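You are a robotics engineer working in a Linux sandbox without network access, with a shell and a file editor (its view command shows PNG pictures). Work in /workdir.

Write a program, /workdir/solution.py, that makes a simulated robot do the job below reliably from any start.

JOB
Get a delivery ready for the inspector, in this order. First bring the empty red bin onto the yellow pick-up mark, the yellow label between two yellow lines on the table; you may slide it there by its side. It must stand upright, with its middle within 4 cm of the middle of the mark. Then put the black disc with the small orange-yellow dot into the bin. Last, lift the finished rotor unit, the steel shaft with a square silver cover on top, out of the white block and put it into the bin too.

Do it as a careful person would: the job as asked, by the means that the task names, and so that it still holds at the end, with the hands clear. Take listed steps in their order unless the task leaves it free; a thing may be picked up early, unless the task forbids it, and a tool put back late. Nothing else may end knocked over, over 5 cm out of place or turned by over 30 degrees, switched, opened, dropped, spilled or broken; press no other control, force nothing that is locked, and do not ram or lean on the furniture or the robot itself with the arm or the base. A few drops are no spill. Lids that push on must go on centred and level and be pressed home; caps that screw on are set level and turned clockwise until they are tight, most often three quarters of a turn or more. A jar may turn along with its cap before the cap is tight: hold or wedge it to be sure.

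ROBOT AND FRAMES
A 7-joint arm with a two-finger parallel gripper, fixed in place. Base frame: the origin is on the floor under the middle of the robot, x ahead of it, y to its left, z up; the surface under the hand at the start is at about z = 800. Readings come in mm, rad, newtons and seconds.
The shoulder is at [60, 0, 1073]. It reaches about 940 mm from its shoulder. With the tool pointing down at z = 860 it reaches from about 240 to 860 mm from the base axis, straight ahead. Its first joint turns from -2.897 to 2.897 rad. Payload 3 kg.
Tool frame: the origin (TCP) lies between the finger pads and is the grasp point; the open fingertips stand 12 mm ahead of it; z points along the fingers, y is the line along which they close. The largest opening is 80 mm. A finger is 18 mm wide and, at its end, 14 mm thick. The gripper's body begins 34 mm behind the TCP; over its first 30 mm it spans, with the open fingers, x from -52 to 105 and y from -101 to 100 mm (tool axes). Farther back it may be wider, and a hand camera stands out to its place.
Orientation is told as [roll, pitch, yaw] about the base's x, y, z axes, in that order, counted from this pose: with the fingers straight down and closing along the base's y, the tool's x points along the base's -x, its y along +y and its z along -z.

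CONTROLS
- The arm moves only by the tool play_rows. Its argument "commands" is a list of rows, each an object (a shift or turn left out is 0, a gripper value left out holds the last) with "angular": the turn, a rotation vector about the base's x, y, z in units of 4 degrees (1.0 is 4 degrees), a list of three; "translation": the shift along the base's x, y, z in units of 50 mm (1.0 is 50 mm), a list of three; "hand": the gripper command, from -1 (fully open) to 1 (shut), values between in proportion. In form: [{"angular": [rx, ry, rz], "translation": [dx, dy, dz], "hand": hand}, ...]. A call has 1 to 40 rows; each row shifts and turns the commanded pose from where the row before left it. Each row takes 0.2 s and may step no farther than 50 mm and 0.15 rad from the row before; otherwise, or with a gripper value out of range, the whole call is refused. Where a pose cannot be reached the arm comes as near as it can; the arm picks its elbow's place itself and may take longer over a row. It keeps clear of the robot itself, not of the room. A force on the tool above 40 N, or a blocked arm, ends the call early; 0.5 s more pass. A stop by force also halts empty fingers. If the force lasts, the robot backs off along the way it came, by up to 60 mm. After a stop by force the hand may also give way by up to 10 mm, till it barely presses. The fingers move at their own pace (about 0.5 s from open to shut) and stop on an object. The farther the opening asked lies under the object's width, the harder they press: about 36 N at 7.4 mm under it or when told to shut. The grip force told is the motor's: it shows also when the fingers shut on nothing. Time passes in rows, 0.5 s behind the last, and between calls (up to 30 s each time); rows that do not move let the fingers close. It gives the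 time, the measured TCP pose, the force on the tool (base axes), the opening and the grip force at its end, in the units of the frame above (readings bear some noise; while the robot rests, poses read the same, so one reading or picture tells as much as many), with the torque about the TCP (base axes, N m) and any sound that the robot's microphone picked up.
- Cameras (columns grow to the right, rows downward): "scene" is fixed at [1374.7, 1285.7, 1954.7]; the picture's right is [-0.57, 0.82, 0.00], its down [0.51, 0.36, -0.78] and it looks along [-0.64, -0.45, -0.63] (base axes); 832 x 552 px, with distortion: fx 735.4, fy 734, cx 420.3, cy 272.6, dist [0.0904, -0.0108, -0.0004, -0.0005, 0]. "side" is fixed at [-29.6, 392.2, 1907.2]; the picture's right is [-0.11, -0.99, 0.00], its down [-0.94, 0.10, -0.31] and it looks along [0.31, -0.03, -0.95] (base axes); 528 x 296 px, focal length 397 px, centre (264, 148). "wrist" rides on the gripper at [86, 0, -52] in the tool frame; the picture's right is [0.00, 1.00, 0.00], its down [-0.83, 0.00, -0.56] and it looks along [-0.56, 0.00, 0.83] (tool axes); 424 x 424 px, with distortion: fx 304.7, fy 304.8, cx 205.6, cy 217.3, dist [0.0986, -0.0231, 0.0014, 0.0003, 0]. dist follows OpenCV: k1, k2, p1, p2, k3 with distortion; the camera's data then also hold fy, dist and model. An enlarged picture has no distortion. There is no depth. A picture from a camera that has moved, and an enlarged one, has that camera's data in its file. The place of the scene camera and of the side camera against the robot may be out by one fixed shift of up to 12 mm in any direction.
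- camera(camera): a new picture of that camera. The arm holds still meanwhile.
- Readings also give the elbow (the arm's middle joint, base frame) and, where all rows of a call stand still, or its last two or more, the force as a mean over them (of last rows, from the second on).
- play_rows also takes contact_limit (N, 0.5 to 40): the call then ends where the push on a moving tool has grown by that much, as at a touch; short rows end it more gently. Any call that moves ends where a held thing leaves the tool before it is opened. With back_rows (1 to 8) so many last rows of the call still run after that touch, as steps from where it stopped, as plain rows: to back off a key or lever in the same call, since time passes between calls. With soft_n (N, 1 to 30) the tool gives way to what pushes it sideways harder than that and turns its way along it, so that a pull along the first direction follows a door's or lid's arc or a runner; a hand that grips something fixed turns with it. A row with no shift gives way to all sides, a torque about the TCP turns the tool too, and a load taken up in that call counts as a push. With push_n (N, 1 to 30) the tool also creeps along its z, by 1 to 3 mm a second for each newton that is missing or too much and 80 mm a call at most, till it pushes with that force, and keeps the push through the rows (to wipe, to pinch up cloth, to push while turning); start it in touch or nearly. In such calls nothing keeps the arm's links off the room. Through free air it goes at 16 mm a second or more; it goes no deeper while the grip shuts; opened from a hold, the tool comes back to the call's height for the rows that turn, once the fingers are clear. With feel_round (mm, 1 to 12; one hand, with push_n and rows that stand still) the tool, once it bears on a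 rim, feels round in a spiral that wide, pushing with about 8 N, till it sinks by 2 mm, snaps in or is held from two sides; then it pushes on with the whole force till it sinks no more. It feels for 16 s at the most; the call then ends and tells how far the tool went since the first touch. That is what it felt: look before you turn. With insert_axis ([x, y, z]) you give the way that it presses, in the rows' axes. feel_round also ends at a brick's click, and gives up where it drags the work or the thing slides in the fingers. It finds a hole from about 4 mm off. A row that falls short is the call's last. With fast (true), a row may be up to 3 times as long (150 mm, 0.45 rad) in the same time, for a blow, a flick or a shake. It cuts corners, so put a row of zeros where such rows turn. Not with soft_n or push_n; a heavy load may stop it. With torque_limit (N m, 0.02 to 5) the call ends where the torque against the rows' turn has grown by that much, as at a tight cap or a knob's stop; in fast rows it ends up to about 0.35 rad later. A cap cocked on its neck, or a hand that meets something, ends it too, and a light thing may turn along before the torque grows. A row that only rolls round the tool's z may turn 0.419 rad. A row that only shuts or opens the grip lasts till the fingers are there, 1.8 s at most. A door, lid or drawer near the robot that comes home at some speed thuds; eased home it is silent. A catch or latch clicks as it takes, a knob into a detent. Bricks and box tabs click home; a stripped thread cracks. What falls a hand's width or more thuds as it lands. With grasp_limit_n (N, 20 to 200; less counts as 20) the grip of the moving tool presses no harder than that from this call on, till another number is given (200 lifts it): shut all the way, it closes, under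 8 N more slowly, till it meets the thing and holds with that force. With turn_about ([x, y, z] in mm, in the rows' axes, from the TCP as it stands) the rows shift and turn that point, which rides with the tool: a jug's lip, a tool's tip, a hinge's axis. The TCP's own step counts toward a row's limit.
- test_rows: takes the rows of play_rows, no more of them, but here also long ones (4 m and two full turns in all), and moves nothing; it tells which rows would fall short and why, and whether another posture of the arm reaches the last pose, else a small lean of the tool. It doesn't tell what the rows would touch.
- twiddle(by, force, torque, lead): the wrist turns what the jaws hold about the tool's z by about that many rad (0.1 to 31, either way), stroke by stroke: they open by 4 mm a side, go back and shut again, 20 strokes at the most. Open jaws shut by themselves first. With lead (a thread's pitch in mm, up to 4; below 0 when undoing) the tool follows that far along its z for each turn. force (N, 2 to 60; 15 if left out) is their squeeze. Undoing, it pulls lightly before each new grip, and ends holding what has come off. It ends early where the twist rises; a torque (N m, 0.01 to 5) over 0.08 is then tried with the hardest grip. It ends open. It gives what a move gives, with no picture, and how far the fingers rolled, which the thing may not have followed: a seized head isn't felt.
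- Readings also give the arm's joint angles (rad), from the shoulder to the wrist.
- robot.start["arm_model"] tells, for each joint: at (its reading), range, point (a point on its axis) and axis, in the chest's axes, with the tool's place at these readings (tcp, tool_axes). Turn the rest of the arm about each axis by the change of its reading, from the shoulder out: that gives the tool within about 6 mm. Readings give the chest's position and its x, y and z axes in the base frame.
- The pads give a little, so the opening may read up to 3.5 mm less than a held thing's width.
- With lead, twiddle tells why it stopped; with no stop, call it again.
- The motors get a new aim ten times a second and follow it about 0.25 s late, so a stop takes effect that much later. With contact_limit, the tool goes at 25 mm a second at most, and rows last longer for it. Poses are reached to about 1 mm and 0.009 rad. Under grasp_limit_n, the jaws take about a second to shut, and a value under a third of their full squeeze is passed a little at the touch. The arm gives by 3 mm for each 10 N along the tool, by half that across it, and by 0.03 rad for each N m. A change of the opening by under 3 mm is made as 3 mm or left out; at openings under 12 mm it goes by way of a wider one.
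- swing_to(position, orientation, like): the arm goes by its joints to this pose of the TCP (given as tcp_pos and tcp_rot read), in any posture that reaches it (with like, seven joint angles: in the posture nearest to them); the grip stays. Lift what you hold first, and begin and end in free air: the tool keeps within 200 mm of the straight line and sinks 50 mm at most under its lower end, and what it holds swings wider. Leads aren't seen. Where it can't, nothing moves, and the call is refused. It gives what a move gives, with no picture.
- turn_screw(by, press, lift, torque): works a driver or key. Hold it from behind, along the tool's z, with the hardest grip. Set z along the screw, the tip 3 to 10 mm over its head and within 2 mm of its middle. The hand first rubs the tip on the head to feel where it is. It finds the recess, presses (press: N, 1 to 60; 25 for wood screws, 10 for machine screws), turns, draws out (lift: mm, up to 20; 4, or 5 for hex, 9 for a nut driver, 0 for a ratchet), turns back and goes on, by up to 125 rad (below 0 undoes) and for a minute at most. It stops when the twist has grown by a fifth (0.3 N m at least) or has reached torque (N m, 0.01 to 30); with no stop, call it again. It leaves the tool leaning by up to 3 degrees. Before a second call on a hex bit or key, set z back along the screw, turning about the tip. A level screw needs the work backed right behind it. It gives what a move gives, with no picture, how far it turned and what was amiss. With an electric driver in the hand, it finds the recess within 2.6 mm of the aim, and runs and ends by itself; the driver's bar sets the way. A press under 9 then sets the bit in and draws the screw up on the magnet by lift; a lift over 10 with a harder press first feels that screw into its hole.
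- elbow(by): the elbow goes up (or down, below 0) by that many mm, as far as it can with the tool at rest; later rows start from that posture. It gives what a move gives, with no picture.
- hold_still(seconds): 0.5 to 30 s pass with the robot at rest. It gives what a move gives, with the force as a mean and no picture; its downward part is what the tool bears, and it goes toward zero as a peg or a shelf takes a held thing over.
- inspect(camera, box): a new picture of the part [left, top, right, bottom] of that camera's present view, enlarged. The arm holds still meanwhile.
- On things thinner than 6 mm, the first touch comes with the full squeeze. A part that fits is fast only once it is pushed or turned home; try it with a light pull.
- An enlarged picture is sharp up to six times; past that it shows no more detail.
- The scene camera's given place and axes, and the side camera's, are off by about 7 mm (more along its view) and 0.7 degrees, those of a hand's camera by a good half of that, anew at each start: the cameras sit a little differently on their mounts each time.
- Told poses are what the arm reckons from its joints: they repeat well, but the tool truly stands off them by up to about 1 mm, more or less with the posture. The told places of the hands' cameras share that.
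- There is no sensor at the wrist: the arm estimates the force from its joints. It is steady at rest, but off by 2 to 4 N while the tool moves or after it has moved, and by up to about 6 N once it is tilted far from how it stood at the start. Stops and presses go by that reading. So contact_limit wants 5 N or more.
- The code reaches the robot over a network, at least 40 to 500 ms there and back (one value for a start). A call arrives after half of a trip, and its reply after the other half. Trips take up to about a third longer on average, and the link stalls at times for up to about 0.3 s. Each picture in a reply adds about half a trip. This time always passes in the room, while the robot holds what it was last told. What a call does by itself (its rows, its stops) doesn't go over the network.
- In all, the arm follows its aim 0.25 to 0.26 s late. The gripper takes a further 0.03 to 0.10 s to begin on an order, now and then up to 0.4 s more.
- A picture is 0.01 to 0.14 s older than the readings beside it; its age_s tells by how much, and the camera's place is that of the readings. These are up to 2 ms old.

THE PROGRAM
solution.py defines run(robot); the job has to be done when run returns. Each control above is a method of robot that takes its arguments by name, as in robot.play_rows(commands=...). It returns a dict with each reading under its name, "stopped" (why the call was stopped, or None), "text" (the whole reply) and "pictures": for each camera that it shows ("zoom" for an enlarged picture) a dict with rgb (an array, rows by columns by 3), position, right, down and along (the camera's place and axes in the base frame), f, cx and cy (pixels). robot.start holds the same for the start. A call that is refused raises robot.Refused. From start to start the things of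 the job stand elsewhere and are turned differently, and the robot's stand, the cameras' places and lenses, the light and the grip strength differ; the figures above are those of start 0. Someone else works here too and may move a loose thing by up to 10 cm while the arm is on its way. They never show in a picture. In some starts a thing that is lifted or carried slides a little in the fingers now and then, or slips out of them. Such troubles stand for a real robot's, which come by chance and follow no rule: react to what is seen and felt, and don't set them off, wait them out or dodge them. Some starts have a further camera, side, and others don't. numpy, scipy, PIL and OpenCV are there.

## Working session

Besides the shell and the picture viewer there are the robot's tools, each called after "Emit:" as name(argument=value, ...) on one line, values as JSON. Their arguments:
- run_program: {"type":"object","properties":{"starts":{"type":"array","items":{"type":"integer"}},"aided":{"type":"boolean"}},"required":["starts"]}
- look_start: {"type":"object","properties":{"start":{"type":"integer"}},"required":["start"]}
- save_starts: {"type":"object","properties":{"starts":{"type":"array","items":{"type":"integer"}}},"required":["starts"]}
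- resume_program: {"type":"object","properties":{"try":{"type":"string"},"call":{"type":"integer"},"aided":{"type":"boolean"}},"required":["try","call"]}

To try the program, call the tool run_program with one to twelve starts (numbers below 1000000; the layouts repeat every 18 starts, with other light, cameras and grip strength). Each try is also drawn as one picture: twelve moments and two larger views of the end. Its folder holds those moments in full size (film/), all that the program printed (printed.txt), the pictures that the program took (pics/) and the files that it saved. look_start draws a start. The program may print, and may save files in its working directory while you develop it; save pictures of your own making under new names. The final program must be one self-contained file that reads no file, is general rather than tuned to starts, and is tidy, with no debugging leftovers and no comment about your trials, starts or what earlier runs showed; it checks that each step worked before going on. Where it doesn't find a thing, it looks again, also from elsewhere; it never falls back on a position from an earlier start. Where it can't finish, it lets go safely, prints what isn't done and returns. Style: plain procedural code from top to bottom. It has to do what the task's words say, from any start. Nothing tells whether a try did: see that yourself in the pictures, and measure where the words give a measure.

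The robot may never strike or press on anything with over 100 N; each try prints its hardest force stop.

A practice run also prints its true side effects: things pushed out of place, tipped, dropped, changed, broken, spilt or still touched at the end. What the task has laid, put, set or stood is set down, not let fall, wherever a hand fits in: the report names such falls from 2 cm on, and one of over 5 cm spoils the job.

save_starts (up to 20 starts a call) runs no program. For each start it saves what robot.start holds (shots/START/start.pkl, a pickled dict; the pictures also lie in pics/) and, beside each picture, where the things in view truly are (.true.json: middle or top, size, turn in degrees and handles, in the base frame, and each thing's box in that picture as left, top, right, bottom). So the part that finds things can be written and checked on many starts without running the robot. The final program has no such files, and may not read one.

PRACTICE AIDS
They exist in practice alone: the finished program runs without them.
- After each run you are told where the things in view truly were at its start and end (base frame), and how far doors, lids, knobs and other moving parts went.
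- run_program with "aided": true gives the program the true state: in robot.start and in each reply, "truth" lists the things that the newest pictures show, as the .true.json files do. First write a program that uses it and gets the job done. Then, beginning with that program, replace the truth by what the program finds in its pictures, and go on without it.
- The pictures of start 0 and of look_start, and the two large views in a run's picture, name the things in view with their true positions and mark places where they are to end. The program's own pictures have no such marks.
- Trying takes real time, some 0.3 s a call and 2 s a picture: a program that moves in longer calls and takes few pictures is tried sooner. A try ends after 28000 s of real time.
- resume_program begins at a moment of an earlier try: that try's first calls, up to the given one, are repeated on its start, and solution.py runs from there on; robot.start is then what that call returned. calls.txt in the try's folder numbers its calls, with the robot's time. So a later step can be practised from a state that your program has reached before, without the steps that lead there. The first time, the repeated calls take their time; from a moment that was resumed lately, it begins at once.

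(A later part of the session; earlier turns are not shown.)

```bash
cd /workdir && cat src/e_motion.py src/f_look.py
```

```text
# ---------------------------------------------------------------- room for the hand

def overreach(place, axes):
    """By how much a tool pose lies beyond the arm's reach; below zero if within it."""
    wrist = place - WRIST_LENGTH * axes[:, 2] - SHOULDER
    along = wrist @ axes[:, 2]
    return np.hypot(along, np.linalg.norm(wrist - along * axes[:, 2]) - WRIST_OFFSET) - ARM_LENGTH


def within_reach(place, axes):
    return place - heading(bearing(place)) * max(0.0, 1.1 * overreach(place, axes) + 4)


def drawn_in(poses):
    return [(within_reach(place, axes), axes) for place, axes in poses]


def lean_out(place, axes, most):
    """The tool axes, leant away from the robot as far as it takes to reach place."""
    return turn(np.clip((overreach(place, axes) + 4) / 200, 0, most) * heading(bearing(place) - QUARTER)) @ axes


def wrist_yaw(yaw, place):
    """The yaw as the last joint has to make it, counted from the arm's bearing."""
    return wrap(yaw - bearing(place), np.mean(YAW_RANGE) - np.pi)


@cache
def hand_points(opening):
    """Points on the fingers, the gripper's body, its camera and its flange, in the tool frame."""
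    def sheet(profile, half_width):
        line = np.concatenate([np.linspace(a, b, 2 + int(apart(a, b) / 5)) for a, b in zip(profile, profile[1:])])
        return [(x, y, z) for x, z in line for y in np.linspace(-half_width, half_width, 2 + int(half_width / 2.5))]

    fingers = [(x, side * (opening / 2 + y), z) for x in (-9, 9) for side in (-1, 1)
               for y, z in ((0, 12), (14, 12), (17, 0), (21, -12), (27, -30))]
    flange = [(50 * np.cos(a), 50 * np.sin(a), z) for a in np.arange(12) * np.pi / 6 for z in (-120, -160, -200)]
    return np.array(fingers + flange + sheet([(-25, -105), (-17, -34), (17, -34), (25, -105)], 101)
                    + sheet([(-30, -46), (-52, -46), (-52, -82)], 25) + sheet([(27, -90), (80, -70)], 15)
                    + sheet([(75, -61), (96, -46), (110, -68)], 22), float)


def arm_points(place, axes, opening):
    """Points on the downward hand and under the wrist joint and forearm, which stand out to the arm's left."""
    out = heading(bearing(place))
    left = np.cross(out, axes[:, 2]) / np.linalg.norm(np.cross(out, axes[:, 2]))
    joint = place - WRIST_LENGTH * axes[:, 2] + WRIST_OFFSET * np.cross(left, axes[:, 2])
    shell = [(x, y, z) for x, z in ((55, 0), (39, -39), (0, -55), (-50, -48), (-110, -36)) for y in range(-55, 131, 37)]
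    return np.concatenate([place + hand_points(opening) @ axes.T, joint + np.array(shell) @ [out, left, np.cross(out, left)]])


def bin_walls(spot):
    """Obstacles are upright boxes: (spot, half length, half width, height)."""
    (a, b), wall = BIN_HALF - BIN_WALL / 2, BIN_WALL / 2
    return [((*to_base(spot, [x, y, 0])[:2], spot[2]), u + wall, v + wall, BIN_HEIGHT)
            for x, y, u, v in ((a, 0, 0, b), (-a, 0, 0, b), (0, b, a, 0), (0, -b, a, 0))]


def clearance(job, points, boxes=()):
    """The least distance of each set of points from the fixtures, the block, the unit in it and the boxes."""
    boxes = list(boxes) + [(job["block"], BLOCK_HALF, BLOCK_HALF, BLOCK_HEIGHT)]
    if job["cover"] is not None:
        boxes.append((job["cover"], COVER_HALF, COVER_HALF, COVER_TOP + 8))
    least = job["fixtures"].query(points[..., :2], distance_upper_bound=100)[0] - 5
    for spot, a, b, height in boxes:
        local = to_spot(spot, points)
        outside = np.stack([np.abs(local[..., 0]) - a, np.abs(local[..., 1]) - b, local[..., 2] - height], -1)
        least = np.minimum(least, np.linalg.norm(np.maximum(outside, 0), axis=-1) + np.minimum(outside.max(-1), 0))
    return least.min(-1)


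def room_along(job, poses, boxes=()):
    """The clearance of the hand, shut on the disc, in each pose."""
    return clearance(job, np.array([arm_points(*pose, 2 * DISC_RADIUS)[::2] for pose in poses]), boxes)


# ---------------------------------------------------------------- moving

def here(job):
    return tool_pose(job["now"])


def tilt_and_yaw(axes):
    """The tool's tilt from straight down, as a rotation vector in axes that follow its yaw, and that yaw."""
    normal = np.cross(-UP, axes[:, 2])
    sine = np.linalg.norm(normal)
    tilt = normal / max(sine, 1e-9) * np.arctan2(sine, -axes[2, 2])
    level = turn(-tilt) @ axes @ TOOL_DOWN
    return tilt @ level, np.arctan2(level[1, 0], level[0, 0])


def way(start, goal, speed):
    """One pose a row from start to goal, at speed mm/s: round the shoulder, the wrist kept within its range."""
    ends = []
    for place, axes in (start, goal):
        tilt, yaw = tilt_and_yaw(axes)
        ends.append(np.array([bearing(place), radius(place), place[2], wrist_yaw(yaw, place), *tilt]))
    change = ends[1] - ends[0]
    length = np.linalg.norm([change[0] * max(ends[0][1], ends[1][1]), change[1], change[2]])
    angle = abs(change[0] + change[3]) + np.linalg.norm(change[4:])
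    count = max(1, int(np.ceil(max(length / (0.2 * speed), angle / min(0.13, speed / 1000 + 0.01)))))
    states = ends[0] + np.arange(1, count + 1)[:, None] / count * change
    return [(SHOULDER * [1, 1, 0] + s[1] * heading(s[0]) + UP * s[2], turn(UP * (s[0] + s[3])) @ turn(s[4:]) @ TOOL_DOWN)
            for s in states]


def line(start, goal, speed):
    """Like way, but straight."""
    poses = way(start, goal, speed)
    return [(place, axes) for place, (_, axes) in zip(np.linspace(start[0], goal[0], len(poses) + 1)[1:], poses)]


def rows_through(job, poses):
    return [{"translation": ((next_place - place) / 50).tolist(),
             "angular": (Rotation.from_matrix(next_axes @ axes.T).as_rotvec() / np.radians(4)).tolist()}
            for (place, axes), (next_place, next_axes) in zip([here(job)] + poses, poses)]


def falls_short(job, poses):
    return "fall short" in job["robot"].test_rows(commands=rows_through(job, poses))["text"]


def follow(job, poses, opening=None, feel=None, push=None):
    """Play the poses, pressing down with push newtons. False if a touch of feel newtons ended them; Trouble at other stops."""
    options = {name: force for name, force in (("contact_limit", feel), ("push_n", push)) if force}
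    rows = rows_through(job, poses)
    if opening is not None:
        rows[0]["hand"] = 1 - opening / 40
    for last in range(len(rows), 0, -40)[::-1]:
        part = rows[max(last - 40, 0):last]
        job["now"] = job["robot"].play_rows(commands=part, **options)
        if job["load"] and job["now"]["finger_gap"] < job["least_gap"]:
            lost, job["load"] = job["load"], None
            if lost != "bin":
                job[lost] = here(job)[0]
                if job[lost][2] > TABLE + HARMLESS_HEIGHT[lost]:
                    job["fallen"].add(lost)
                    job["dotted"] = job["dotted"] and lost != "disc"
            raise Slip(f"the {lost} slipped out of the fingers")
        if "leant on" in job["now"]["text"]:
            raise Trouble("the arm brushed against something")
        if job["now"]["stopped"] and feel:
            return False
        if job["now"]["stopped"]:
            raise Trouble("the arm was stopped")
        if np.linalg.norm(here(job)[0] - poses[last - 1][0]) > 25:
            raise Trouble("the arm fell short of its aim")
    return True


def move(job, place, axes=None, speed=200, opening=None, feel=None):
    start = here(job)
    return follow(job, way(start, (place, start[1] if axes is None else axes), speed), opening, feel)


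def feel_to(job, place, speed, force, axes=None):
    """Move gently; False if something is in the way. The force reading drifts, so only a repeated touch counts."""
    axes = here(job)[1] if axes is None else axes
    for _ in range(4):
        start = here(job)[0]
        if move(job, place, axes, speed, feel=force) or np.linalg.norm(here(job)[0] - place) < 3:
            return True
        if np.linalg.norm(here(job)[0] - start) < 5:
            break
    return False


def set_down(job, place, slack):
    """Lower the load until it rests about at place; False if it meets something more than slack above."""
    if not feel_to(job, place + UP * slack, 25, 8):
        return False
    feel_to(job, place - UP * 3, 10, 6)
    return True


def at_height(place, height):
    return np.array([place[0], place[1], TABLE + height])


def rise(job, height=TRAVEL_HEIGHT):
    """Straight up, slowly while the hand may be between walls."""
    if here(job)[0][2] < TABLE + BIN_HEIGHT + 15:
        move(job, at_height(here(job)[0], BIN_HEIGHT + 25), speed=60)
    place, axes = here(job)
    if place[2] < TABLE + height - 5:
        move(job, within_reach(at_height(place, height), axes))


def travel(job, place, axes, opening=None, speed=190):
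    """Over everything on the table to a pose, drawn in wherever the arm would not reach."""
    rise(job)
    follow(job, drawn_in(way(here(job), (within_reach(place, axes), axes), speed)), opening)


def straighten(job):
    """Bring the elbow back on top of the arm; over long moves it creeps sideways, toward the joints' limits."""
    place, axes = here(job)
    swivel, angle = abs(job["now"]["joint angles"][2]), bearing(place)
    if swivel > 1.1:
        travel(job, at_height(SHOULDER + 520 * heading(angle), 420), aim(angle))
    if swivel > 0.45:
        now = job["now"]
        like = [angle, 0.2, 0, *now["joint angles"][3:]]
        job["now"] = job["robot"].swing_to(position=now["tcp_pos"], orientation=now["tcp_rot"], like=like)
    if swivel > 1.1:
        travel(job, place, axes)


def unhook(job):
    """If the forearm is caught behind the post on the robot's stand, lead the hand back round it and over the shoulder."""
    place, axes = here(job)
    corners = np.array([place, *ROUND_THE_POST])
    detour = [(point, axes) for a, b in zip(corners, corners[1:]) for point in np.linspace(a, b, 10)[1:]]
    if place[0] < SHOULDER[0] and falls_short(job, [(place + [300, 0, 0], axes)]) and not falls_short(job, detour[2::3]):
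        follow(job, detour)


def grasp(job, name, least_gap, most_gap):
    """Shut the fingers; True if they hold something as wide as expected."""
    job["now"] = job["robot"].play_rows(commands=[{"hand": 1}])
    held = least_gap <= job["now"]["finger_gap"] <= most_gap and not job["now"]["stopped"]
    job["load"], job["least_gap"] = name if held else None, 0.6 * least_gap
    job["fallen"].discard(job["load"])
    return held


def release(job, opening):
    """Open the fingers by degrees, so that the load settles gently."""
    gap, job["load"] = job["now"]["finger_gap"] if job["load"] else opening, None
    widths = np.linspace(min(gap + 4, opening), opening, 1 + int(max(opening - gap, 0) / 6))
    job["now"] = job["robot"].play_rows(commands=[{"hand": 1 - width / 40} for width in widths])


# ---------------------------------------------------------------- looking round

def look(job):
    reply = dict(job["now"], pictures=job["robot"].camera(camera="wrist")["pictures"])
    return corrected(make_view(job, reply, "wrist"), job["mount"])


def look_from(job, angle, distance, height, wrist, slant):
    """A view from that bearing, distance and height; it looks off the vertical by slant, toward the fingers."""
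    axes = aim(angle + wrist, angle + wrist, slant - CAMERA_TILT)
    camera = at_height(SHOULDER + distance * heading(angle), height)
    travel(job, camera - axes @ CAMERA_PLACE, axes, opening=80)
    straighten(job)
    return look(job)


def look_at_bin(job):
    """A view of the whole bin from the robot's side of it."""
    angle, distance = bearing(job["bin"]), radius(job["bin"])
    near = np.clip(distance - 210, 260, 590)
    return look_from(job, angle, near, 430, 0.0, np.clip(np.arctan2(distance - near, 380) + 0.06, 0.3, 0.7))


def look_down_on(job, point, height, left=0, out=0):
    distance = np.clip(radius(point), 400, 720)
    return look_from(job, bearing(point) + left / distance, distance + out, height, QUARTER, 0.0)


def search(job, finder, name, views, around):
    """What finder gives for the first view that shows the thing: those given, then new ones round a bearing."""
    for view in views:
        found = finder(view)
        if found is not None:
            return found
    for swing in (0.0, 0.5, -0.5, 1.0, -1.0, -1.5):
        for viewpoint in ((570, 520, QUARTER, 0.0), (350, 500, 0.0, 0.55)):
            job["views"].append(look_from(job, np.clip(around + swing, -1.7, 1.7), *viewpoint))
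            found = finder(job["views"][-1])
            if found is not None:
                return found
    raise Trouble(f"the {name} is nowhere to be seen")


def middle_of(view):
    return on_level(view, view["centre"], 60)


def in_bin(job, point):
    return np.all(np.abs(to_spot(job["bin"], point)[:2]) < BIN_HALF)


def bearing_of_red(job):
    """Where the fixed cameras show the most red on the table at the start, else where the hand is."""
    reply = job["robot"].start
    best, most = bearing(reply["tcp_pos"]), 20
    grid = ground(SHOULDER, 900, 10, 0.6 * BIN_HEIGHT)
    for camera in set(reply["pictures"]) - {"wrist"}:
        view = make_view(job, reply, camera)
        red = sample(red_mask(view), project(view, grid)) * (np.linalg.norm(grid - SHOULDER, axis=2) < 920)
        amount = correlate(red, np.ones((17, 17)))
        if amount.max() > most:
            best, most = bearing(grid[peak(amount)]), amount.max()
    return best


def red_round_bin(job):
    """Where the fixed camera shows red on a grid round the bin."""
    view = make_view(job, job["robot"].camera(camera="scene"), "scene")
    return sample(red_mask(view), project(view, ground(job["bin"], 270, 5, BIN_HEIGHT / 2))) > 0.5


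def bin_has_stayed(job, red_before):
    """True if the fixed camera had the bin well in sight, and shows it nowhere else now."""
    fresh = red_round_bin(job) & ~ndimage.binary_dilation(red_before)
    return red_before.sum() > 900 and ndimage.binary_opening(fresh).sum() < 40


def locate_bin(job):
    job["bin"] = search(job, lambda view: find_bin(view, job["bin"]), "bin", [look_at_bin(job)], bearing(job["bin"]))


def locate_standing_unit(job, views, around):
    job["block"], job["cover"] = search(job, lambda view: find_standing_unit(view, middle_of(view), 380),
                                        "rotor unit", views, around)


def locate_disc(job):
    """Find the disc and measure it from straight above. Once it has fallen, its dot may face down."""
    def finder(view):
        disc = find_disc(view, middle_of(view), 400, 0)
        if disc is None and not job["dotted"]:
            disc = find_disc(view, job["disc"], 300, 0, dotted=False)
        if disc is not None and in_bin(job, disc):
            disc = find_disc(view, disc, 15, BIN_FLOOR, job["dotted"])
        return disc if disc is not None and 200 < radius(disc) < 900 else None

    if job["disc"] is None:
        job["disc"] = search(job, finder, "disc", job["views"][::-1], bearing(job["mark"]) + 0.6)
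    for _ in range(4):
        before = job["disc"]
        job["disc"] = search(job, finder, "disc", [look_down_on(job, before, 350)], bearing(before))
        if apart(before, job["disc"]) < 40:
            return
    raise Trouble("the disc does not stay in one place")


def locate_loose_unit(job):
    """The tip, heading and tilt of the unit that has left the hand; None if it stands in the block again."""
    bench = [to_base(job["mark"], [x, y, 0]) for x in (0, -220, -440, -660) for y in (-330, -60)]
    places = [job["unit"]] + sorted(bench, key=lambda place: apart(place, job["unit"]))
    for _ in range(len(places) + 2):
        near = places.pop(0) if places else job["unit"]
        views = [look_down_on(job, near, 420, *offset) for offset in ((0, 30), (-100, -110), (100, -110))]
        standing = find_standing_unit(views[0], job["block"], 60) if apart(near, job["block"]) < 200 else None
        if standing is not None:
            (job["block"], job["cover"]), job["unit"] = standing, None
            return None
        found = find_fallen_unit(views, near, 220)
        if found is not None:
            job["unit"] = found[0] + UNIT_CORE * unit_axis(*found[1:])
            if apart(job["unit"], near) < 90:
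                return found
            places.insert(0, job["unit"])
    raise Trouble("the rotor unit is nowhere to be seen")


def survey(job):
    """Find the bin, true up the hand camera on it, then find the mark and what stands in the way."""
    unhook(job)
    job["mount"], angle = np.zeros(6), bearing_of_red(job)
    job["views"] = [look_from(job, angle, 380, 500, 0.0, 0.52)]
    job["bin"] = search(job, find_bin, "bin", job["views"], angle)
    for _ in range(3):
        angle, distance = bearing(job["bin"]), radius(job["bin"])
        views = [look_at_bin(job), look_from(job, angle, np.clip(distance + 20, 450, 590), 520, np.pi, 0.0)]
        spots = [find_bin(view, job["bin"]) for view in views]
        if all(spot is not None for spot in spots):
            job["bin"] = spots[1]
            fit, misfit = fit_mount(views, spots[1])
            if misfit < 0.6 and apart(*spots) < 32:
                job["mount"], job["bin"] = fit[:6], fit[7:]
                job["views"] = [corrected(view, fit) for view in job["views"] + views]
                break
        else:
            locate_bin(job)
    job["mark"] = search(job, lambda _: find_mark(job["views"], job["bin"]), "mark", job["views"][:1], angle)
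    locate_standing_unit(job, job["views"][::-1], bearing(job["mark"]) + 0.6)
    job["fixtures"] = cKDTree(find_fixtures(job["views"], job["bin"]))
```

```bash
cd /workdir && cat src/g_steps.py src/h_job.py
```

```text
# ---------------------------------------------------------------- the bin

def bin_goal(job):
    """The middle of the mark, or a little short of it where the hand could not reach the bin's floor there."""
    mark = job["mark"]
    place = to_base(mark, [0, -np.clip(radius(mark) - 795, 0, 26), 0])
    return np.array([place[0], place[1], mark[2] + QUARTER])


def outward(spot):
    """The same spot of the bin, with its x axis leading away from the robot."""
    return np.array([spot[0], spot[1], wrap(spot[2], bearing(spot) - QUARTER, np.pi)])


def bin_is_placed(job):
    """On the mark and, while something is still to go in, square enough for the hand to fit."""
    spot = outward(job["bin"])
    square = "unit" in job["done"] or abs(wrap(spot[2] - bin_goal(job)[2])) < 0.35
    return apart(spot, job["mark"]) < 33 and square and ("disc" in job["done"] or plan_disc_drop(job) is not None)


def route_spots(corners):
    """Spots of the bin, at most 20 mm and 0.1 rad apart, along straight legs."""
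    legs = [np.linspace(a, b, 2 + int(max(apart(a, b) / 20, abs(a[2] - b[2]) / 0.1)))[1:]
            for a, b in zip(corners, corners[1:]) if np.abs(a - b).max() > 1e-6]
    return np.concatenate([corners[:1]] + legs)


def pinch_pose(spot, pinch, lift):
    """The tool pose that holds the bin at spot by pinch, (x, y, yaw) in its axes; it leans out where it has to."""
    place = to_base(spot, [pinch[0], pinch[1], PINCH_HEIGHT + lift])
    return place, lean_out(place, aim(spot[2] + pinch[2]), 0.2)


def plan_bin_move(job, lift):
    """The pinch on a wall and the route to the mark that keep best clear of things and within the arm's range."""
    start, goal, mark = np.array(job["bin"]), bin_goal(job), job["mark"]
    a, b = BIN_HALF - BIN_WALL / 2
    pinches = [(x, 0, yaw) for x in (-a, a) for yaw in (-QUARTER, QUARTER)]
    pinches += [(x, y, yaw) for x in (-60, 60) for y in (-b, b) for yaw in (0, np.pi)]
    ring = [(x * BIN_HALF[0], y * BIN_HALF[1], lift) for x in np.linspace(-1, 1, 13) for y in np.linspace(-1, 1, 9)
            if max(abs(x), abs(y)) == 1]
    hand = hand_points(PINCH_OPENING)[::11]
    x, y, _ = to_spot(mark, at_height(start, 0))
    stops = [(start + goal) / 2, to_base(mark, [0, y, 0]), to_base(mark, [0.6 * x, y, 0]),
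             to_base(mark, [x, y / 2, 0]), to_base(mark, [-25, -25, 0])]
    best = np.inf, None, None, None
    for swing in wrap(goal[2] - start[2], 0, np.pi) - np.array([0, np.pi]):
        for stop in stops:
            for first, second in ((0, 1), (0, 0.3), (1, 1)):
                corners = np.array([start, [*stop[:2], start[2] + first * swing],
                                    [*goal[:2], start[2] + second * swing], [*goal[:2], start[2] + swing]])
                spots = route_spots(corners)
                room = clearance(job, np.array([to_base(spot, ring) for spot in spots]))
                cost = np.sum(np.maximum(35 - room, 0) ** 2) / 10 + len(spots) + 8 * first
                for pinch in pinches if cost < best[0] else ():
                    poses = [pinch_pose(spot, pinch, lift) for spot in spots[::-2][::-1]]
                    poses.insert(0, pinch_pose(start, pinch, 0))
                    wrist = wrist_yaw(start[2] + pinch[2], poses[0][0]) + np.array([0, swing])
                    wrist[1] -= bearing(poses[-1][0]) - bearing(poses[0][0])
                    extra = 60 * (pinch[1] != 0) + 3 * np.abs(wrist - 0.8).sum()
                    extra += 4000 * (wrist.min() < YAW_RANGE[0] + 0.15 or wrist.max() > YAW_RANGE[1] - 0.15)
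                    extra += sum(200 * np.hypot(*axes[:2, 2]) + 5 * max(overreach(place, axes), 0) for place, axes in poses)
                    if cost + extra < best[0]:
                        hand_room = clearance(job, np.array([place + hand @ axes.T for place, axes in poses]))
                        extra += np.sum(np.maximum(30 - hand_room, 0) ** 2) / 5
                        if cost + extra < best[0]:
                            best = cost + extra, pinch, spots, min(room.min(), hand_room.min())
    return best[1:]


def same_spot(a, b):
    return apart(a, b) < 10 and abs(wrap(a[2] - b[2], -QUARTER, np.pi)) < 0.08


def bring_bin(job):
    """Pinch a wall of the bin and take it to the mark: just clear of the table while empty, else sliding."""
    loaded = job["done"] or job["disc"] is not None and in_bin(job, job["disc"])
    lift = 0 if loaded else BIN_LIFT
    pinch, spots, room = plan_bin_move(job, lift)
    place, axes = pinch_pose(spots[0], pinch, 0)
    travel(job, at_height(place, TRAVEL_HEIGHT), axes, opening=PINCH_OPENING)
    seen = find_bin(look(job), job["bin"])
    if seen is None or not same_spot(seen, job["bin"]):
        raise Trouble("the bin is no longer where it was")
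    move(job, at_height(place, BIN_HEIGHT + 25), axes)
    if not feel_to(job, place, 25, 8, axes):
        raise Trouble("the fingers met something above the bin's wall")
    if not grasp(job, "bin", 1.5, 8):
        release(job, PINCH_OPENING)
        raise Trouble("the fingers missed the bin's wall")
    move(job, *pinch_pose(spots[0], pinch, lift), speed=50)
    arrived = follow(job, [pinch_pose(spot, pinch, lift) for spot in spots[1:]], feel=15 if room < 15 and lift else None)
    feel_to(job, at_height(here(job)[0], PINCH_HEIGHT), 25, 8)
    release(job, PINCH_OPENING)
    job["bin"] = min(spots, key=lambda spot: apart(pinch_pose(spot, pinch, 0)[0], here(job)[0]))
    if not arrived:
        raise Trouble("the bin met something on its way")


# ---------------------------------------------------------------- the disc

def floor_pose(point, level, axes, opening):
    """The place of the TCP when the fingertips stand either side of point, just clear of a level."""
    lowest = (hand_points(opening) @ axes[2]).min()
    return at_height(point - 10 * axes[:, 2], level + 1.5 - lowest)


def tip_pose(point, axes):
    """The place of the TCP when the lowest part of the shut fingertips is at point."""
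    tips = hand_points(0) @ axes.T
    return point - tips[tips[:, 2] < tips[:, 2].min() + 1].mean(0)


def plan_disc_grasp(job):
    """The pose at the disc that leaves the open hand and the wrist the most room; None if there is none."""
    disc, best = job["disc"], (-np.inf, None)
    for yaw in outward(job["bin"])[2] + np.arange(24) * np.pi / 12:
        wrist = wrist_yaw(yaw, disc)
        if not YAW_RANGE[0] + 0.2 < wrist < YAW_RANGE[1] - 0.2:
            continue
        for lean, shift in product((0, -0.12, 0.12, -0.25, 0.25, -0.42, 0.42), (0, -6, 6)):
            merit = -22 * abs(lean) - abs(shift) / 2 - 1.5 * abs(wrist + 1.2)
            if merit + 16 > best[0]:
                axes = lean_out(disc + UP * 8, aim(yaw, yaw, lean), 0.05)
                place = floor_pose(disc + shift * axes[:, 1], 0, axes, 80)
                room = clearance(job, arm_points(place, axes, 80), bin_walls(job["bin"]))
                merit += min(room, 16) - 100 * abs(axes[2, 1])
                if room > 1 and overreach(place, axes) < 3 and merit > best[0]:
                    best = merit, (place, axes)
    return best[1]


def plan_disc_shift(job):
    """The shift that takes the disc into the open: toward the robot, but no nearer the table's edge than the block is."""
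    spot = outward(job["bin"])
    front = min(to_spot(job["mark"], at_height(thing, 0))[1] for thing in (job["disc"], job["block"]))

    def merit(swing):
        path = job["disc"] - np.linspace(0, 100, 6)[:, None, None] * heading(spot[2] + swing)
        free = clearance(job, path, [(spot, *BIN_HALF, BIN_HEIGHT)]) - DISC_RADIUS
        trespass = max(min(free[0], 5) - free.min(), front - to_spot(job["mark"], path[-1, 0])[1], 0)
        return min(free[-1], 40) - 10 * trespass - 25 * abs(swing)

    return -100 * heading(spot[2] + max(np.arange(-8, 9) * np.pi / 16, key=merit))


def plan_disc_press(job, shift):
    """The pose with the shut fingertips on the disc's front half, with room to make the shift; None if there is none."""
    point, best = at_height(job["disc"], DISC_HEIGHT + 1) + 14 * shift / np.linalg.norm(shift), (-np.inf, None)
    for yaw, lean in product(outward(job["bin"])[2] + np.arange(16) * np.pi / 8, (0, -0.2, 0.2, -0.4, 0.4)):
        axes = aim(yaw, yaw, lean)
        for _ in range(3):
            axes = lean_out(tip_pose(point, axes), axes, 0.17)
        place = tip_pose(point, axes)
        points = arm_points(place, axes, 0) + np.linspace(0, 1, 4)[:, None, None] * shift
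        room = min(clearance(job, points, bin_walls(job["bin"])).min(), points[..., 2].min() - TABLE)
        if (YAW_RANGE[0] + 0.1 < wrist_yaw(yaw, place) < YAW_RANGE[1] - 0.1 and overreach(place, axes) < 3
                and room > 1 and room - 10 * abs(lean) > best[0]):
            best = room - 10 * abs(lean), (place, axes)
    return best[1]


def plan_disc_drop(job):
    """The pose on the bin's floor: the gripper lengthwise in the bin, its camera outside the left wall."""
    spot, best = outward(job["bin"]), (-np.inf, None)
    for lean, x in product(np.arange(7) * 0.035, range(-6, 22, 3)):
        axes = aim(spot[2] - QUARTER, spot[2], lean)
        place = floor_pose(to_base(spot, [x, 30, 0]), BIN_FLOOR, axes, DISC_OPENING)
        room = clearance(job, arm_points(place, axes, DISC_OPENING), bin_walls(spot))
        merit = -abs(x - 70 * lean) - 60 * lean - max(overreach(place, axes) + 4, 0)
        if room > 1 and overreach(place, axes) < 2 and merit > best[0]:
            best = merit, (place, axes)
    return best[1]


def plan_low_route(job, start, end):
    """The poses from start toward end, round the block and just clear of the table, for as far as the hand has room."""
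    x, y, height = to_spot(job["mark"], start[0])
    block_x, block_y, _ = to_spot(job["mark"], at_height(job["block"], 0))
    end, box, best = (at_height(end[0], height), end[1]), [(job["bin"], *BIN_HALF, BIN_HEIGHT)], (np.inf, None)
    for right, front, back_off, axes in product((130, 190, 250), (-40, 40, 110, 150), (False, True), (start[1], end[1])):
        aside = to_base(job["mark"], [x, min(y, block_y - front) if back_off else y, height]), start[1]
        corner = to_base(job["mark"], [block_x + right, block_y - front, height]), axes
        poses = drawn_in([start] + line(start, aside, 100) + line(aside, corner, 150) + line(corner, end, 150))
        room = room_along(job, poses, box)
        poses = poses[:np.argmax(np.append(room < min(room[0] - 1, 20), True))]
        cost = 0.2 * len(poses) + len(way(poses[-1], end, 150)) + np.maximum(35 - room[1:len(poses)], 0).sum() / 60
        if cost < best[0]:
            best = cost, poses
    return best[1]


def plan_disc_route(job, pose, drop):
    """The poses along the table, over the wall and down into the bin; kept low, so that a slip does little harm."""
    beside = to_base(outward(job["bin"]), [-65, 150, 0])
    low = plan_low_route(job, (pose[0] + UP * DISC_LIFT, pose[1]), (beside, drop[1]))
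    crossing = CROSSING_HEIGHT + DISC_RADIUS * np.hypot(*(drop[1] @ pose[1][2])[:2])
    for height in np.linspace(crossing, TRAVEL_HEIGHT, 7):
        top, end = (at_height(low[-1][0], height), low[-1][1]), (at_height(beside, height), drop[1])
        high = line(low[-1], top, 150) + line(top, end, 190)
        if room_along(job, line(top, end, 100)).min() > 15:
            break
    over, inside = ((at_height(drop[0], level), drop[1]) for level in (crossing, HARMLESS_HEIGHT["disc"] - 1))
    return low, drawn_in(high + line(end, over, 190)), line(over, inside, 165)


def pick_disc(job, place, axes):
    """Down to the disc and grasp it; it may lie on something low."""
    travel(job, at_height(place, TRAVEL_HEIGHT), axes, opening=80)
    hemmed_in = clearance(job, arm_points(place, axes, 80), bin_walls(job["bin"])) < 15
    move(job, at_height(place, BIN_HEIGHT + 25 if hemmed_in else 70), axes)
    if not feel_to(job, place, 25, 7, axes) and here(job)[0][2] > place[2] + 24:
        raise Trouble("the hand met something above the disc")
    if not grasp(job, "disc", 54, 63):
        release(job, 80)
        raise Trouble("the fingers missed the disc")
    job["rest"] = here(job)


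def drag_disc(job):
    """Draw the disc toward the robot under the fingertips, from where they cannot take hold of it."""
    shift = plan_disc_shift(job)
    pose = plan_disc_press(job, shift)
    if pose is None:
        raise Trouble("there is no room for the hand at the disc")
    place, axes = pose
    travel(job, at_height(place, TRAVEL_HEIGHT), axes, opening=0)
    move(job, at_height(place, BIN_HEIGHT + 25), axes)
    if not set_down(job, place, 8):
        raise Trouble("the hand met something above the disc")
    follow(job, line(here(job), (here(job)[0] + shift, axes), 30), push=8)
    job["disc"] = job["disc"] + shift


def put_disc(job, red):
    """One try with the disc, done once it is seen in the bin; red is where the fixed camera last showed the bin."""
    locate_disc(job)
    if in_bin(job, job["disc"]):
        job["done"].add("disc")
        return
    pose, drop = plan_disc_grasp(job), plan_disc_drop(job)
    if pose is None:
        drag_disc(job)
        raise Trouble("the disc lay where the fingers could not take hold of it")
    along, over, down = plan_disc_route(job, pose, drop)
    pick_disc(job, *pose)
    follow(job, line(here(job), along[0], 60) + along[1:])
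    follow(job, over + down if bin_has_stayed(job, red) else over)
    if not set_down(job, drop[0], 16):
        raise Trouble("the disc does not go into the bin")
    move(job, here(job)[0] + UP * 2)  # A fingertip that bears on the floor would drag the bin as it opens.
    release(job, DISC_OPENING)
    job["disc"] = here(job)[0]


# ---------------------------------------------------------------- the rotor unit

def unit_axes(toward, tilt, side):
    """Tool axes for the unit held by its cover's edge, tilted toward a heading, the camera on its left or right."""
    return aim(toward - side * QUARTER, toward, QUARTER - tilt)


def pivot_pose(foot, toward, tilt, side):
    """The tool pose in which the held unit's tip rests on the point foot."""
    axes = unit_axes(toward, tilt, side)
    return foot + UP * TIP_RADIUS * np.sin(tilt) - axes @ [0, -side * UNIT_LENGTH, UNIT_GRIP], axes


def pivot(foot, toward, first, last, side):
    """The poses that tilt the unit about its tip, as far as the arm reaches."""
    tilts = np.linspace(first, last, 2 + int(abs(last - first) / 0.03))
    poses = [pivot_pose(foot, toward, tilt, side) for tilt in tilts]
    return poses[:1] + [pose for pose in poses[1:] if overreach(*pose) < -2]


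def pinch_cover(job, place, axes):
    """Slide the open fingers over the cover's edge and shut them."""
    feel_to(job, place, 25, 8, axes)
    if np.linalg.norm(here(job)[0] - place) > 9 or not grasp(job, "unit", 14, 32):
        release(job, UNIT_OPENING)
        move(job, here(job)[0] - 45 * axes[:, 2], axes, speed=50)
        raise Trouble("the fingers missed the unit's cover")


def lift_unit_from_block(job):
    """Pinch the cover's edge with a level hand, draw the unit up and tilt it until it hangs under the fingers."""
    toward = wrap(job["block"][2], job["mark"][2] + 1.5 * QUARTER, QUARTER)
    forward, level, before = heading(toward), unit_axes(toward, 0, 1), job["cover"]
    travel(job, at_height(before, 290) - 50 * forward, unit_axes(toward, QUARTER, 1), opening=UNIT_OPENING)
    locate_standing_unit(job, [look(job)], bearing(before))
    if apart(before, job["cover"]) > 25 or apart(here(job)[0], before) > 70:
        raise Trouble("the unit is no longer where it was")
    place = at_height(job["cover"], COVER_LOW + 8) - UNIT_GRIP * forward
    move(job, place - 70 * forward + UP * 120)
    move(job, place - 60 * forward + UP * 60, level)
    move(job, place - 45 * forward, level, speed=120)
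    pinch_cover(job, place, level)
    job["cover"], job["side"] = None, 1
    move(job, place + UP * 78, level, speed=50)
    move(job, at_height(place - 30 * forward, UNIT_TRAVEL_HEIGHT), unit_axes(toward, CARRY_TILT, 1), speed=100)


def plan_unit_grasp(job, foot, toward, tilt):
    """The side for the camera on which the hand has room at the lying unit; None if there is none."""
    best = 0, None
    for side in (1, -1):
        place, axes = pivot_pose(foot, toward, tilt, side)
        wrist = wrist_yaw(toward - side * QUARTER, place)
        room = min(clearance(job, arm_points(place, axes, PINCH_OPENING), bin_walls(job["bin"])), 15)
        if YAW_RANGE[0] + 0.1 < wrist < YAW_RANGE[1] - 0.1 and overreach(place, axes) < 5 and room + 3 > best[0]:
            best = room + 3, side
    return best[1] if tilt < 2.1 else None


def lift_lying_unit(job, foot, toward, tilt):
    """Pinch the cover's edge from above, raise it about the tip, and lift the unit clear."""
    side = plan_unit_grasp(job, foot, toward, tilt)
    if side is None:
        raise Trouble("there is no room for the hand at the unit")
    place, axes = pivot_pose(foot, toward, tilt, side)
    near = place - 45 * axes[:, 2]
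    travel(job, at_height(near, TRAVEL_HEIGHT + 20), axes, opening=PINCH_OPENING)
    move(job, near, axes, speed=100)
    pinch_cover(job, place, axes)
    job["side"] = side
    follow(job, pivot(foot, toward, tilt, min(tilt, LANDING_TILT), side))
    place, axes = here(job)
    move(job, within_reach(at_height(place, UNIT_TRAVEL_HEIGHT + 20), axes), speed=80)


def lay_unit(job, foot, toward, way_is_clear=False):
    """Land the tip, lower the cover about it, and let go. Unless the way is known to be clear, feel it all the way down."""
    place, axes = pivot_pose(foot, toward, LANDING_TILT, job["side"])
    top = within_reach(at_height(place, UNIT_TRAVEL_HEIGHT - 10), axes), axes
    follow(job, way(here(job), top, 120) + (line(top, (place + UP * 17, axes), 90) if way_is_clear else []))
    if not set_down(job, place + UP * 2, 14):
        raise Trouble("the unit met something on its way down")
    foot = foot + UP * (here(job)[0][2] - place[2])
    follow(job, pivot(foot, toward, LANDING_TILT, LYING_TILT, job["side"]), feel=12)
    release(job, PINCH_OPENING)
    place, axes = here(job)
    job["unit"] = foot + UNIT_CORE * heading(toward)
    move(job, place - 45 * axes[:, 2], speed=50)


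def put_unit(job, red):
    """One try with the unit, done once it is seen in the bin; red is where the fixed camera last showed the bin."""
    lying = None if job["cover"] is not None else locate_loose_unit(job)
    if lying is None:
        lift_unit_from_block(job)
    else:
        tip, toward, tilt = lying
        cover = tip + UNIT_LENGTH * unit_axis(toward, tilt)
        if in_bin(job, tip) and in_bin(job, cover) and max(tip[2], cover[2]) < TABLE + BIN_HEIGHT:
            job["done"].add("unit")
            return
        lift_lying_unit(job, tip - UP * TIP_RADIUS * np.sin(tilt), toward, tilt)
    spot = outward(job["bin"])
    foot = to_base(spot, [-89, -18 * np.sign(to_spot(spot, job["disc"])[1]), BIN_FLOOR])
    lay_unit(job, foot, spot[2], bin_has_stayed(job, red))


# ---------------------------------------------------------------- the job

def free_foot(job):
    """A point of the table before the bin from which the unit can lie outward, clear of everything."""
    box = [(job["bin"], *BIN_HALF, BIN_HEIGHT)]
    places = sorted(product(range(-400, -40, 30), range(-430, -300, 30)), reverse=True)
    lines = to_base(job["mark"], [[(x, y + along, 0) for along in (0, 60, 120, 150)] for x, y in places])
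    return lines[np.argmax(np.minimum(clearance(job, lines, box), 75)), 0]


def let_go(job):
    """Set what is held on the table and take the hand up."""
    if job["load"] == "bin":
        feel_to(job, at_height(here(job)[0], PINCH_HEIGHT), 25, 8)
        release(job, PINCH_OPENING)
    elif job["load"] == "disc":
        place, axes = job["rest"]
        travel(job, at_height(place, TRAVEL_HEIGHT), axes)
        move(job, at_height(place, BIN_HEIGHT + 25), axes)
        set_down(job, place, 12)
        release(job, 80)
    elif job["load"] == "unit":
        rise(job, UNIT_TRAVEL_HEIGHT)
        lay_unit(job, free_foot(job), job["mark"][2] + QUARTER)
    rise(job)


def next_step(job):
    """Look how things stand and take the first step that is still open; True if there is none."""
    let_go(job)
    if job["fixtures"] is None:
        survey(job)
    else:
        locate_bin(job)
    job["placed"] = bin_is_placed(job)
    if not job["placed"]:
        bring_bin(job)
    elif "disc" not in job["done"]:
        put_disc(job, red_round_bin(job))
    elif "unit" not in job["done"]:
        put_unit(job, red_round_bin(job))
    else:
        return True
    return False


def give_up(job):
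    """Leave nothing in the hand: if it cannot be put where it came from, lower it where it is."""
    for _ in range(2):
        try:
            return let_go(job)
        except (Trouble, job["robot"].Refused):
            pass
    try:
        if job["load"]:
            feel_to(job, at_height(here(job)[0], 15), 25, 8)
            release(job, 80)
        rise(job)
    except (Trouble, job["robot"].Refused) as trouble:
        print(f"The hand could not be taken clear: {trouble}.")


def run(robot):
    job = {"robot": robot, "now": robot.start, "load": None, "fixtures": None, "disc": None, "unit": None,
           "dotted": True, "placed": False, "fallen": set(), "done": set()}
    troubles = Counter()
    for _ in range(40):
        try:
            if next_step(job):
                break
        except (Trouble, robot.Refused) as trouble:
            print(f"Trouble: {trouble}.")
            troubles[str(trouble)] += 1
            if troubles[str(trouble)] >= (14 if isinstance(trouble, Slip) else 5):
                break
    give_up(job)
    steps = ((job["placed"], "the bin is not on the mark"), ("disc" in job["done"], "the disc is not in the bin"),
             ("unit" in job["done"], "the rotor unit is not in the bin"))
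    faults = [fault for done, fault in steps if not done]
    faults += [f"the {name} fell into the bin instead of being set down" for name in sorted(job["fallen"] & job["done"])]
    print(f"Not done: {'; '.join(faults)}." if faults else "Done: the bin is on the mark, with the disc and the unit in it.")
```

```bash
cd /workdir && cat t24.py; echo ------; cat hv.py; echo ------; cat ed.py; echo -----; cat pv.py; echo ----; cat dev.py; ls runs
```

```text
from pv import *
from t8 import layout
job,T=layout(6)
job['bin']=np.array(find_bin(pv('058_start132',78))); print('bin',job['bin'])
v=pv('058_start132',81); job['disc']=find_disc(v,middle_of(v),400,0); print('disc',job['disc'],to_spot(outward(job['bin']),job['disc']))
pose,drop=plan_disc_grasp(job),plan_disc_drop(job)
print('pose',np.round(to_spot(outward(job['bin']),pose[0])),[np.round(x,2) for x in tilt_and_yaw(pose[1])],outward(job['bin'])[2])
along,over,down=plan_disc_route(job,pose,drop)
box=[(job['bin'],*BIN_HALF,BIN_HEIGHT)]
for name,ps in (('along',along),('over',over)):
    a=room_along(job,ps,box); b=room_along(job,ps,bin_walls(job['bin']))
    print(name,len(ps)); print(np.round(a).astype(int)); print(np.round(b).astype(int)); print([tuple(int(x) for x in to_spot(outward(job['bin']),p[0])) for p in ps[::3]])
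------
# harness: views of a run, optionally degraded
import glob,json,types,cv2,numpy as np,os,sys
import sol,sol_old
from sol import *
CAM=np.array([[0,1,0],[-np.cos(CAMERA_TILT),0,-np.sin(CAMERA_TILT)],[-np.sin(CAMERA_TILT),0,np.cos(CAMERA_TILT)]]).T
rng=np.random.default_rng(0)
DEG={'none':lambda x:x,'blue':lambda x:x*[.6,1,1.27],'warm':lambda x:x*[1.3,1,.62],'over':lambda x:x*1.7,'over2':lambda x:x*2.3,
     'dark':lambda x:x*.42+rng.normal(size=x.shape)*2.5}
def pic(run,n,deg,cam='wrist'):
    f=f'runs/{run}/pics/{n:03d}_{cam}'; j=json.load(open(f+'.json'))
    j['rgb']=np.clip(DEG[deg](cv2.imread(f+'.png')[...,::-1].astype(float)),0,255).astype(np.uint8); return j
def hv(run,n,deg='none',old=False,gap=80):
    j=pic(run,n,deg); A=Rotation.from_matrix(np.array([j['right'],j['down'],j['along']]).T@CAM.T).as_matrix()
    r=dict(pictures={'wrist':j},tcp_pos=np.array(j['position'])-A@CAMERA_PLACE,tcp_rot=Rotation.from_matrix(A@TOOL_DOWN).as_euler('xyz'),finger_gap=gap)
    if old: return sol_old.make_view(r,'wrist')
    return make_view({'robot':types.SimpleNamespace(start={'pictures':{'wrist':pic(run,0,deg)}})},r,'wrist')
def nums(run): return [int(f.split('/')[-1][:3]) for f in sorted(glob.glob(f'runs/{run}/pics/*wrist.png'))][1:]
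------
def sub(f,a,b):
    f='src/'+f; s=open(f).read(); assert s.count(a)==1,(f,a,s.count(a)); open(f,'w').write(s.replace(a,b))
def cut(f,a,b,new):
    f='src/'+f; s=open(f).read(); i=s.index(a); j=s.index(b,i) if b else len(s); open(f,'w').write(s[:i]+new+s[j:])
-----
# views from the pics folder of any run
from ds2 import *
import glob
CAM=np.array([[0,1,0],[-np.cos(CAMERA_TILT),0,-np.sin(CAMERA_TILT)],[-np.sin(CAMERA_TILT),0,np.cos(CAMERA_TILT)]]).T
def pv(run,n,gap=80):
    f=glob.glob(f'runs/{run}')[0]+f'/pics/{n:03d}_wrist'; j=json.load(open(f+'.json')); j['rgb']=cv2.imread(f+'.png')[...,::-1]
    A=np.array([j['right'],j['down'],j['along']]).T@CAM.T; A=Rotation.from_matrix(A).as_matrix()
    return make_view(dict(pictures={'wrist':j},tcp_pos=np.array(j['position'])-A@CAMERA_PLACE,tcp_rot=Rotation.from_matrix(A@TOOL_DOWN).as_euler('xyz'),finger_gap=gap),'wrist')
def nums(run): return [int(f.split('/')[-1][:3]) for f in sorted(glob.glob(f'runs/{run}/pics/*wrist.png'))]
----


# ---- development wrapper
_run = run
DROPS = {}
def run(robot):
    import pickle, sys, traceback, time
    log = open('log.txt', 'w'); last = {}; shots = []; state = dict(robot.start)
    drops = list(DROPS.get(round(robot.start['tcp_pos'][0]), DROPS.get(0, []))); seen = [0]
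    class W:
        Refused = robot.Refused; start = robot.start
        def __getattr__(s, name):
            def call(**kw):
                fn = '>'.join(f.name for f in traceback.extract_stack()[:-1]); job = _job()
                if name == 'play_rows' and job.get('load') and drops and job['load'] == drops[0][0] and drops[0][1] in fn:
                    seen[0] += 1
                    if seen[0] > drops[0][2]:
                        k = int(len(kw['commands']) * drops[0][3]); seen[0] = 0; drops.pop(0)
                        if k: robot.play_rows(commands=kw['commands'][:k])
                        robot.play_rows(commands=[{'hand': 1 - min(80, state['finger_gap'] + 16) / 40}, {}, {}]); kw = dict(commands=[{'hand': 1}]); print('      DROP', file=log)
                r0 = getattr(robot, name)(**kw); state.update({'stopped': None, **r0}); r = dict(state)
                st = [f.name for f in traceback.extract_stack()[:-1]]; st = [n for n in st[st.index('run'):] if n not in ('run', 'follow', 'move', 'call')]
                print(f"{r['clock']:.1f} {'>'.join(st)} {name if name != 'play_rows' else len(kw['commands'])} p{[round(x) for x in r['tcp_pos']]} F{r['wrist_force']} g{r['finger_gap']}/{r['finger_force']:.0f} q{r['joint angles'][2]:.1f} {(r['stopped'] or '').replace('the force on the tool changed by as much as was asked','TOUCH').replace('stopped in ','')[:50]} {'REACH' if 'out of reach' in r['text'] else ''} {' '.join(l for l in r['text'].splitlines() if l.startswith('heard'))[:80]}", file=log)
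                tr = r0.get('truth')
                for t in ((tr['things'] if isinstance(tr, dict) else tr) if tr else []):
                    if t['name'] in ('red bin', 'test disc', 'pressed rotor unit', 'white unit stand', 'bench scale'):
                        k = (t['centre'], t.get('yaw'), t.get('tilt'))
                        if last.get(t['name']) != k: print('      TRUE', t['name'], *k, file=log)
                        last[t['name']] = k
                if name == 'camera' and kw['camera'] == 'wrist': shots.append({**{k: v for k, v in r.items() if k != 'text'}, 'stack': st, 'job': {k: (v.copy() if hasattr(v, 'copy') else v) for k, v in _job().items() if k not in ('robot', 'now', 'views', 'fixtures')}})
                log.flush(); return r0
            return call
    def _job():
        f = sys._getframe()
        while f and 'job' not in f.f_locals: f = f.f_back
        return f.f_locals['job'] if f else {}
    try: _run(W())
    except Exception: print(traceback.format_exc()[-900:])
    finally: pickle.dump(shots, open('shots.pkl', 'wb')); log.close()
002_start17
003_start17
004_start0
005_start0
005_start9
006_start0
007_start0
008_start0
009_start0
010_start13
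011_start1
011_start10
011_start12
011_start16
011_start17
011_start2
011_start5
011_start6
012_start0
012_start2
012_start5
013_start0
014_start0
014_start5
015_start5
016_start11
016_start15
016_start2
016_start5
017_start15
018_start15
019_start15
019_start5
020_start15
020_start5
021_start1
021_start11
021_start13
021_start3
021_start4
022_start13
023_start13
024_start13
025_start13
026_start13
027_start13
028_start18
028_start19
028_start20
028_start21
028_start22
028_start23
029_start25
029_start26
029_start28
029_start32
029_start35
029_start38
030_start24
030_start25
030_start27
030_start29
030_start30
030_start31
030_start33
030_start34
030_start36
030_start37
030_start39
030_start41
031_start42
031_start43
031_start44
031_start45
031_start46
031_start47
031_start48
031_start49
031_start50
031_start51
031_start52
031_start53
032_start54
032_start55
032_start56
032_start57
032_start58
032_start59
032_start60
032_start61
032_start62
032_start63
032_start64
032_start65
033_start66
033_start67
033_start70
033_start74
033_start77
033_start83
034_start84
034_start85
034_start86
034_start87
034_start88
034_start89
034_start90
034_start91
034_start92
034_start93
034_start94
034_start95
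035_start94
036_start100
036_start101
036_start102
036_start103
036_start96
036_start97
036_start98
036_start99
037_start104
037_start105
037_start106
037_start107
037_start108
037_start109
037_start110
037_start111
037_start112
037_start113
037_start114
037_start115
038_start108
039_start116
039_start117
039_start118
039_start119
039_start120
039_start121
039_start122
039_start123
039_start124
039_start125
039_start126
039_start127
041_start116
042_start116
043_start11
043_start116
043_start16
043_start8
044_start116
045_start116
046_start116
047_start116
048_start116
049_start116
051_start116
052_start116
053_start116
054_start121
055_start1037
055_start1073
055_start1096
055_start1106
055_start1124
055_start116
058_start128
058_start129
058_start130
058_start131
058_start132
058_start133
058_start134
058_start135
058_start136
058_start137
058_start138
058_start139
```

```bash
cd /workdir && cat t8.py; echo ----; cat ds2.py; echo ---; cat ds.py | head -40; sed -i 's/^from ds2 import \*/from ds2 import *\nimport sol_old/; s/return make_view(dict/return sol_old.make_view(dict/' pv.py; python t24.py
```

```text
from ds2 import *
import pickle
# routes and disc-grasp feasibility maps
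def layout(s):
    T={}
    for c in ('scene','wrist','side'):
        for x in json.load(open(f'shots/{s}/pics/000_{c}.true.json'))['things']: T[x['name']]=x
    m=T['yellow pick-up mark']; ms=np.array([*m['top'][:2],np.radians(m['yaw'])]); u=T['pressed rotor unit']['centre']
    fx=[(x,y,0) for x in range(160,320,10) for y in range(-180,50,10)]+[(x,y,0) for x in range(-700,-355,10) for y in range(-195,-60,10)]
    job=dict(mark=ms,block=np.array([u[0],u[1],ms[2]]),cover=np.array([u[0],u[1],ms[2]]),fixtures=cKDTree(to_base(ms,fx)[:,:2]),done=set(),disc=np.array(T['test disc']['centre']))
    job['bin']=bin_goal(job); return job,T
if __name__=='__main__':
  ims=[]
  for s in (5,6,11,13,15,2):
    job,T=layout(s); ms=job['mark']; im=np.full((250,300,3),255,np.uint8)
    P=lambda p:tuple(int(v) for v in (to_spot(ms,at_height(p,0))[:2]*[1,-1]+[650,170])/2.8)
    box=lambda sp,a,b,c:cv2.polylines(im,[np.array([P(q) for q in to_base(sp,[(a,b,0),(-a,b,0),(-a,-b,0),(a,-b,0)])])],True,c,1)
    box(job['bin'],*BIN_HALF,(255,0,0)); box(job['block'],55,55,(0,0,0))
    for q in job['fixtures'].data[::3]: cv2.circle(im,P(q),1,(0,150,150),-1)
    d=plan_disc_drop(job); g=plan_disc_grasp(job,0); be=to_base(job['bin'],[-22,130,215]); st=at_height(job['disc'],215)
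    cs=plan_disc_route(job,st,be); cs=[st,*np.atleast_2d(cs),be]; L=aim(0.)
    for a,b in zip(cs,cs[1:]):
        for p,_ in way((a,L),(b,L),60): cv2.circle(im,P(p),1,(0,0,255),-1)
    cv2.circle(im,P(job['disc']),10,(0,0,0),1); ang=lambda a:round(np.degrees(np.arccos(min(1,-a[2,2]))))
    if s in (11,13):
      for x in range(-200,60,14):
        for y in range(-110,50,14):
            p=to_base(ms,[x,y,6]); j=dict(job,disc=p)
            if clearance(j,p[None],bin_walls(job['bin']))<29: continue
            q=plan_disc_grasp(j,4 if in_bin(j,p) else 0)
            if q is None: cv2.circle(im,P(p),2,(255,0,255),-1)
    cv2.putText(im,f"{s} drop {to_spot(outward(job['bin']),d[0])[0]:.0f} {ang(d[1])} or{overreach(*d):.0f} grasp {ang(g[1])}",(3,14),0,0.45,(0,100,0),1); cv2.rectangle(im,(0,0),(299,249),(200,200,200)); ims.append(im)
  sheet(ims,3,sc=1.3)
----
from ds import *
import sol, time, cv2
from sol import *
def V(s,t):
    c,m=load(s,t)
    return make_view({'pictures':{'wrist':c},'tcp_pos':m['tcp'],'tcp_rot':m['rot'],'finger_gap':80},'wrist'),m['truth']
def tbin(T): b=T['red bin']; return np.array([*b['centre'][:2],np.radians(b['yaw']+90)])
def err(a,b,per=np.pi): return None if a is None else np.round([a[0]-b[0],a[1]-b[1],np.degrees(wrap(a[2]-b[2],-per/2,per))],1).tolist()
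---
import numpy as np, json, glob
from PIL import Image
RUNS={13:'runs/010_start13',**{s:f'runs/011_start{s}' for s in (1,2,5,6,10,12,16,17)}}
def load(s,tag):
    d=np.load(f'{RUNS[s]}/{tag}.npz',allow_pickle=True)
    c={k:(d[k] if d[k].ndim else d[k].item()) for k in d.files if k!='meta'}
    return c,json.loads(str(d['meta']))
def sheet(ims,cols,out='v/a.png',sc=1):
    h=max(i.shape[0] for i in ims); w=max(i.shape[1] for i in ims)
    W=np.zeros((h*((len(ims)+cols-1)//cols),w*cols,3),np.uint8)
    for k,i in enumerate(ims): W[(k//cols)*h:(k//cols)*h+i.shape[0],(k%cols)*w:(k%cols)*w+i.shape[1]]=i
    im=Image.fromarray(W)
    if sc!=1: im=im.resize((int(im.width*sc),int(im.height*sc)),Image.LANCZOS)
    im.save(out)
bin [568.82499692 605.86618589   0.80392574]
disc [468.97425 657.2903  806.5    ] [-32.25518883 107.58352088   6.5       ]
pose [-32. 109.  14.] [array([0.  , 0.12, 0.  ]), np.float64(2.37)] 0.8039257373112234
along 41
[  0   0   0   0   0   6   3  -1  13  42  62  66  72  86 106  94  85  81
  72  63  60  58  36  14   9   9   9   9   4   8  17  23  14   1   1   1
   2   6  11  16  23]
[ 21  21  17   7   0   6   3  -1  13  42  62  66  72  86 106  94  85  81
  72  63  60  58  36  14   9   9   9   9   4   8  17  23  14   1   1   1
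   2   6  11  16  23]
[(-32, 108, 42), (-89, 101, 42), (-174, 90, 42), (-260, 79, 42), (-345, 68, 42), (-389, 64, 42), (-350, 75, 42), (-311, 85, 42), (-272, 95, 42), (-233, 105, 42), (-194, 115, 42), (-155, 126, 42), (-116, 136, 42), (-77, 146, 42)]
over 8
[28 51 61 61 40 18 17 17]
[28 51 61 61 40 18 17 36]
[(-65, 149, 71), (-65, 149, 129), (-14, 59, 129)]
```

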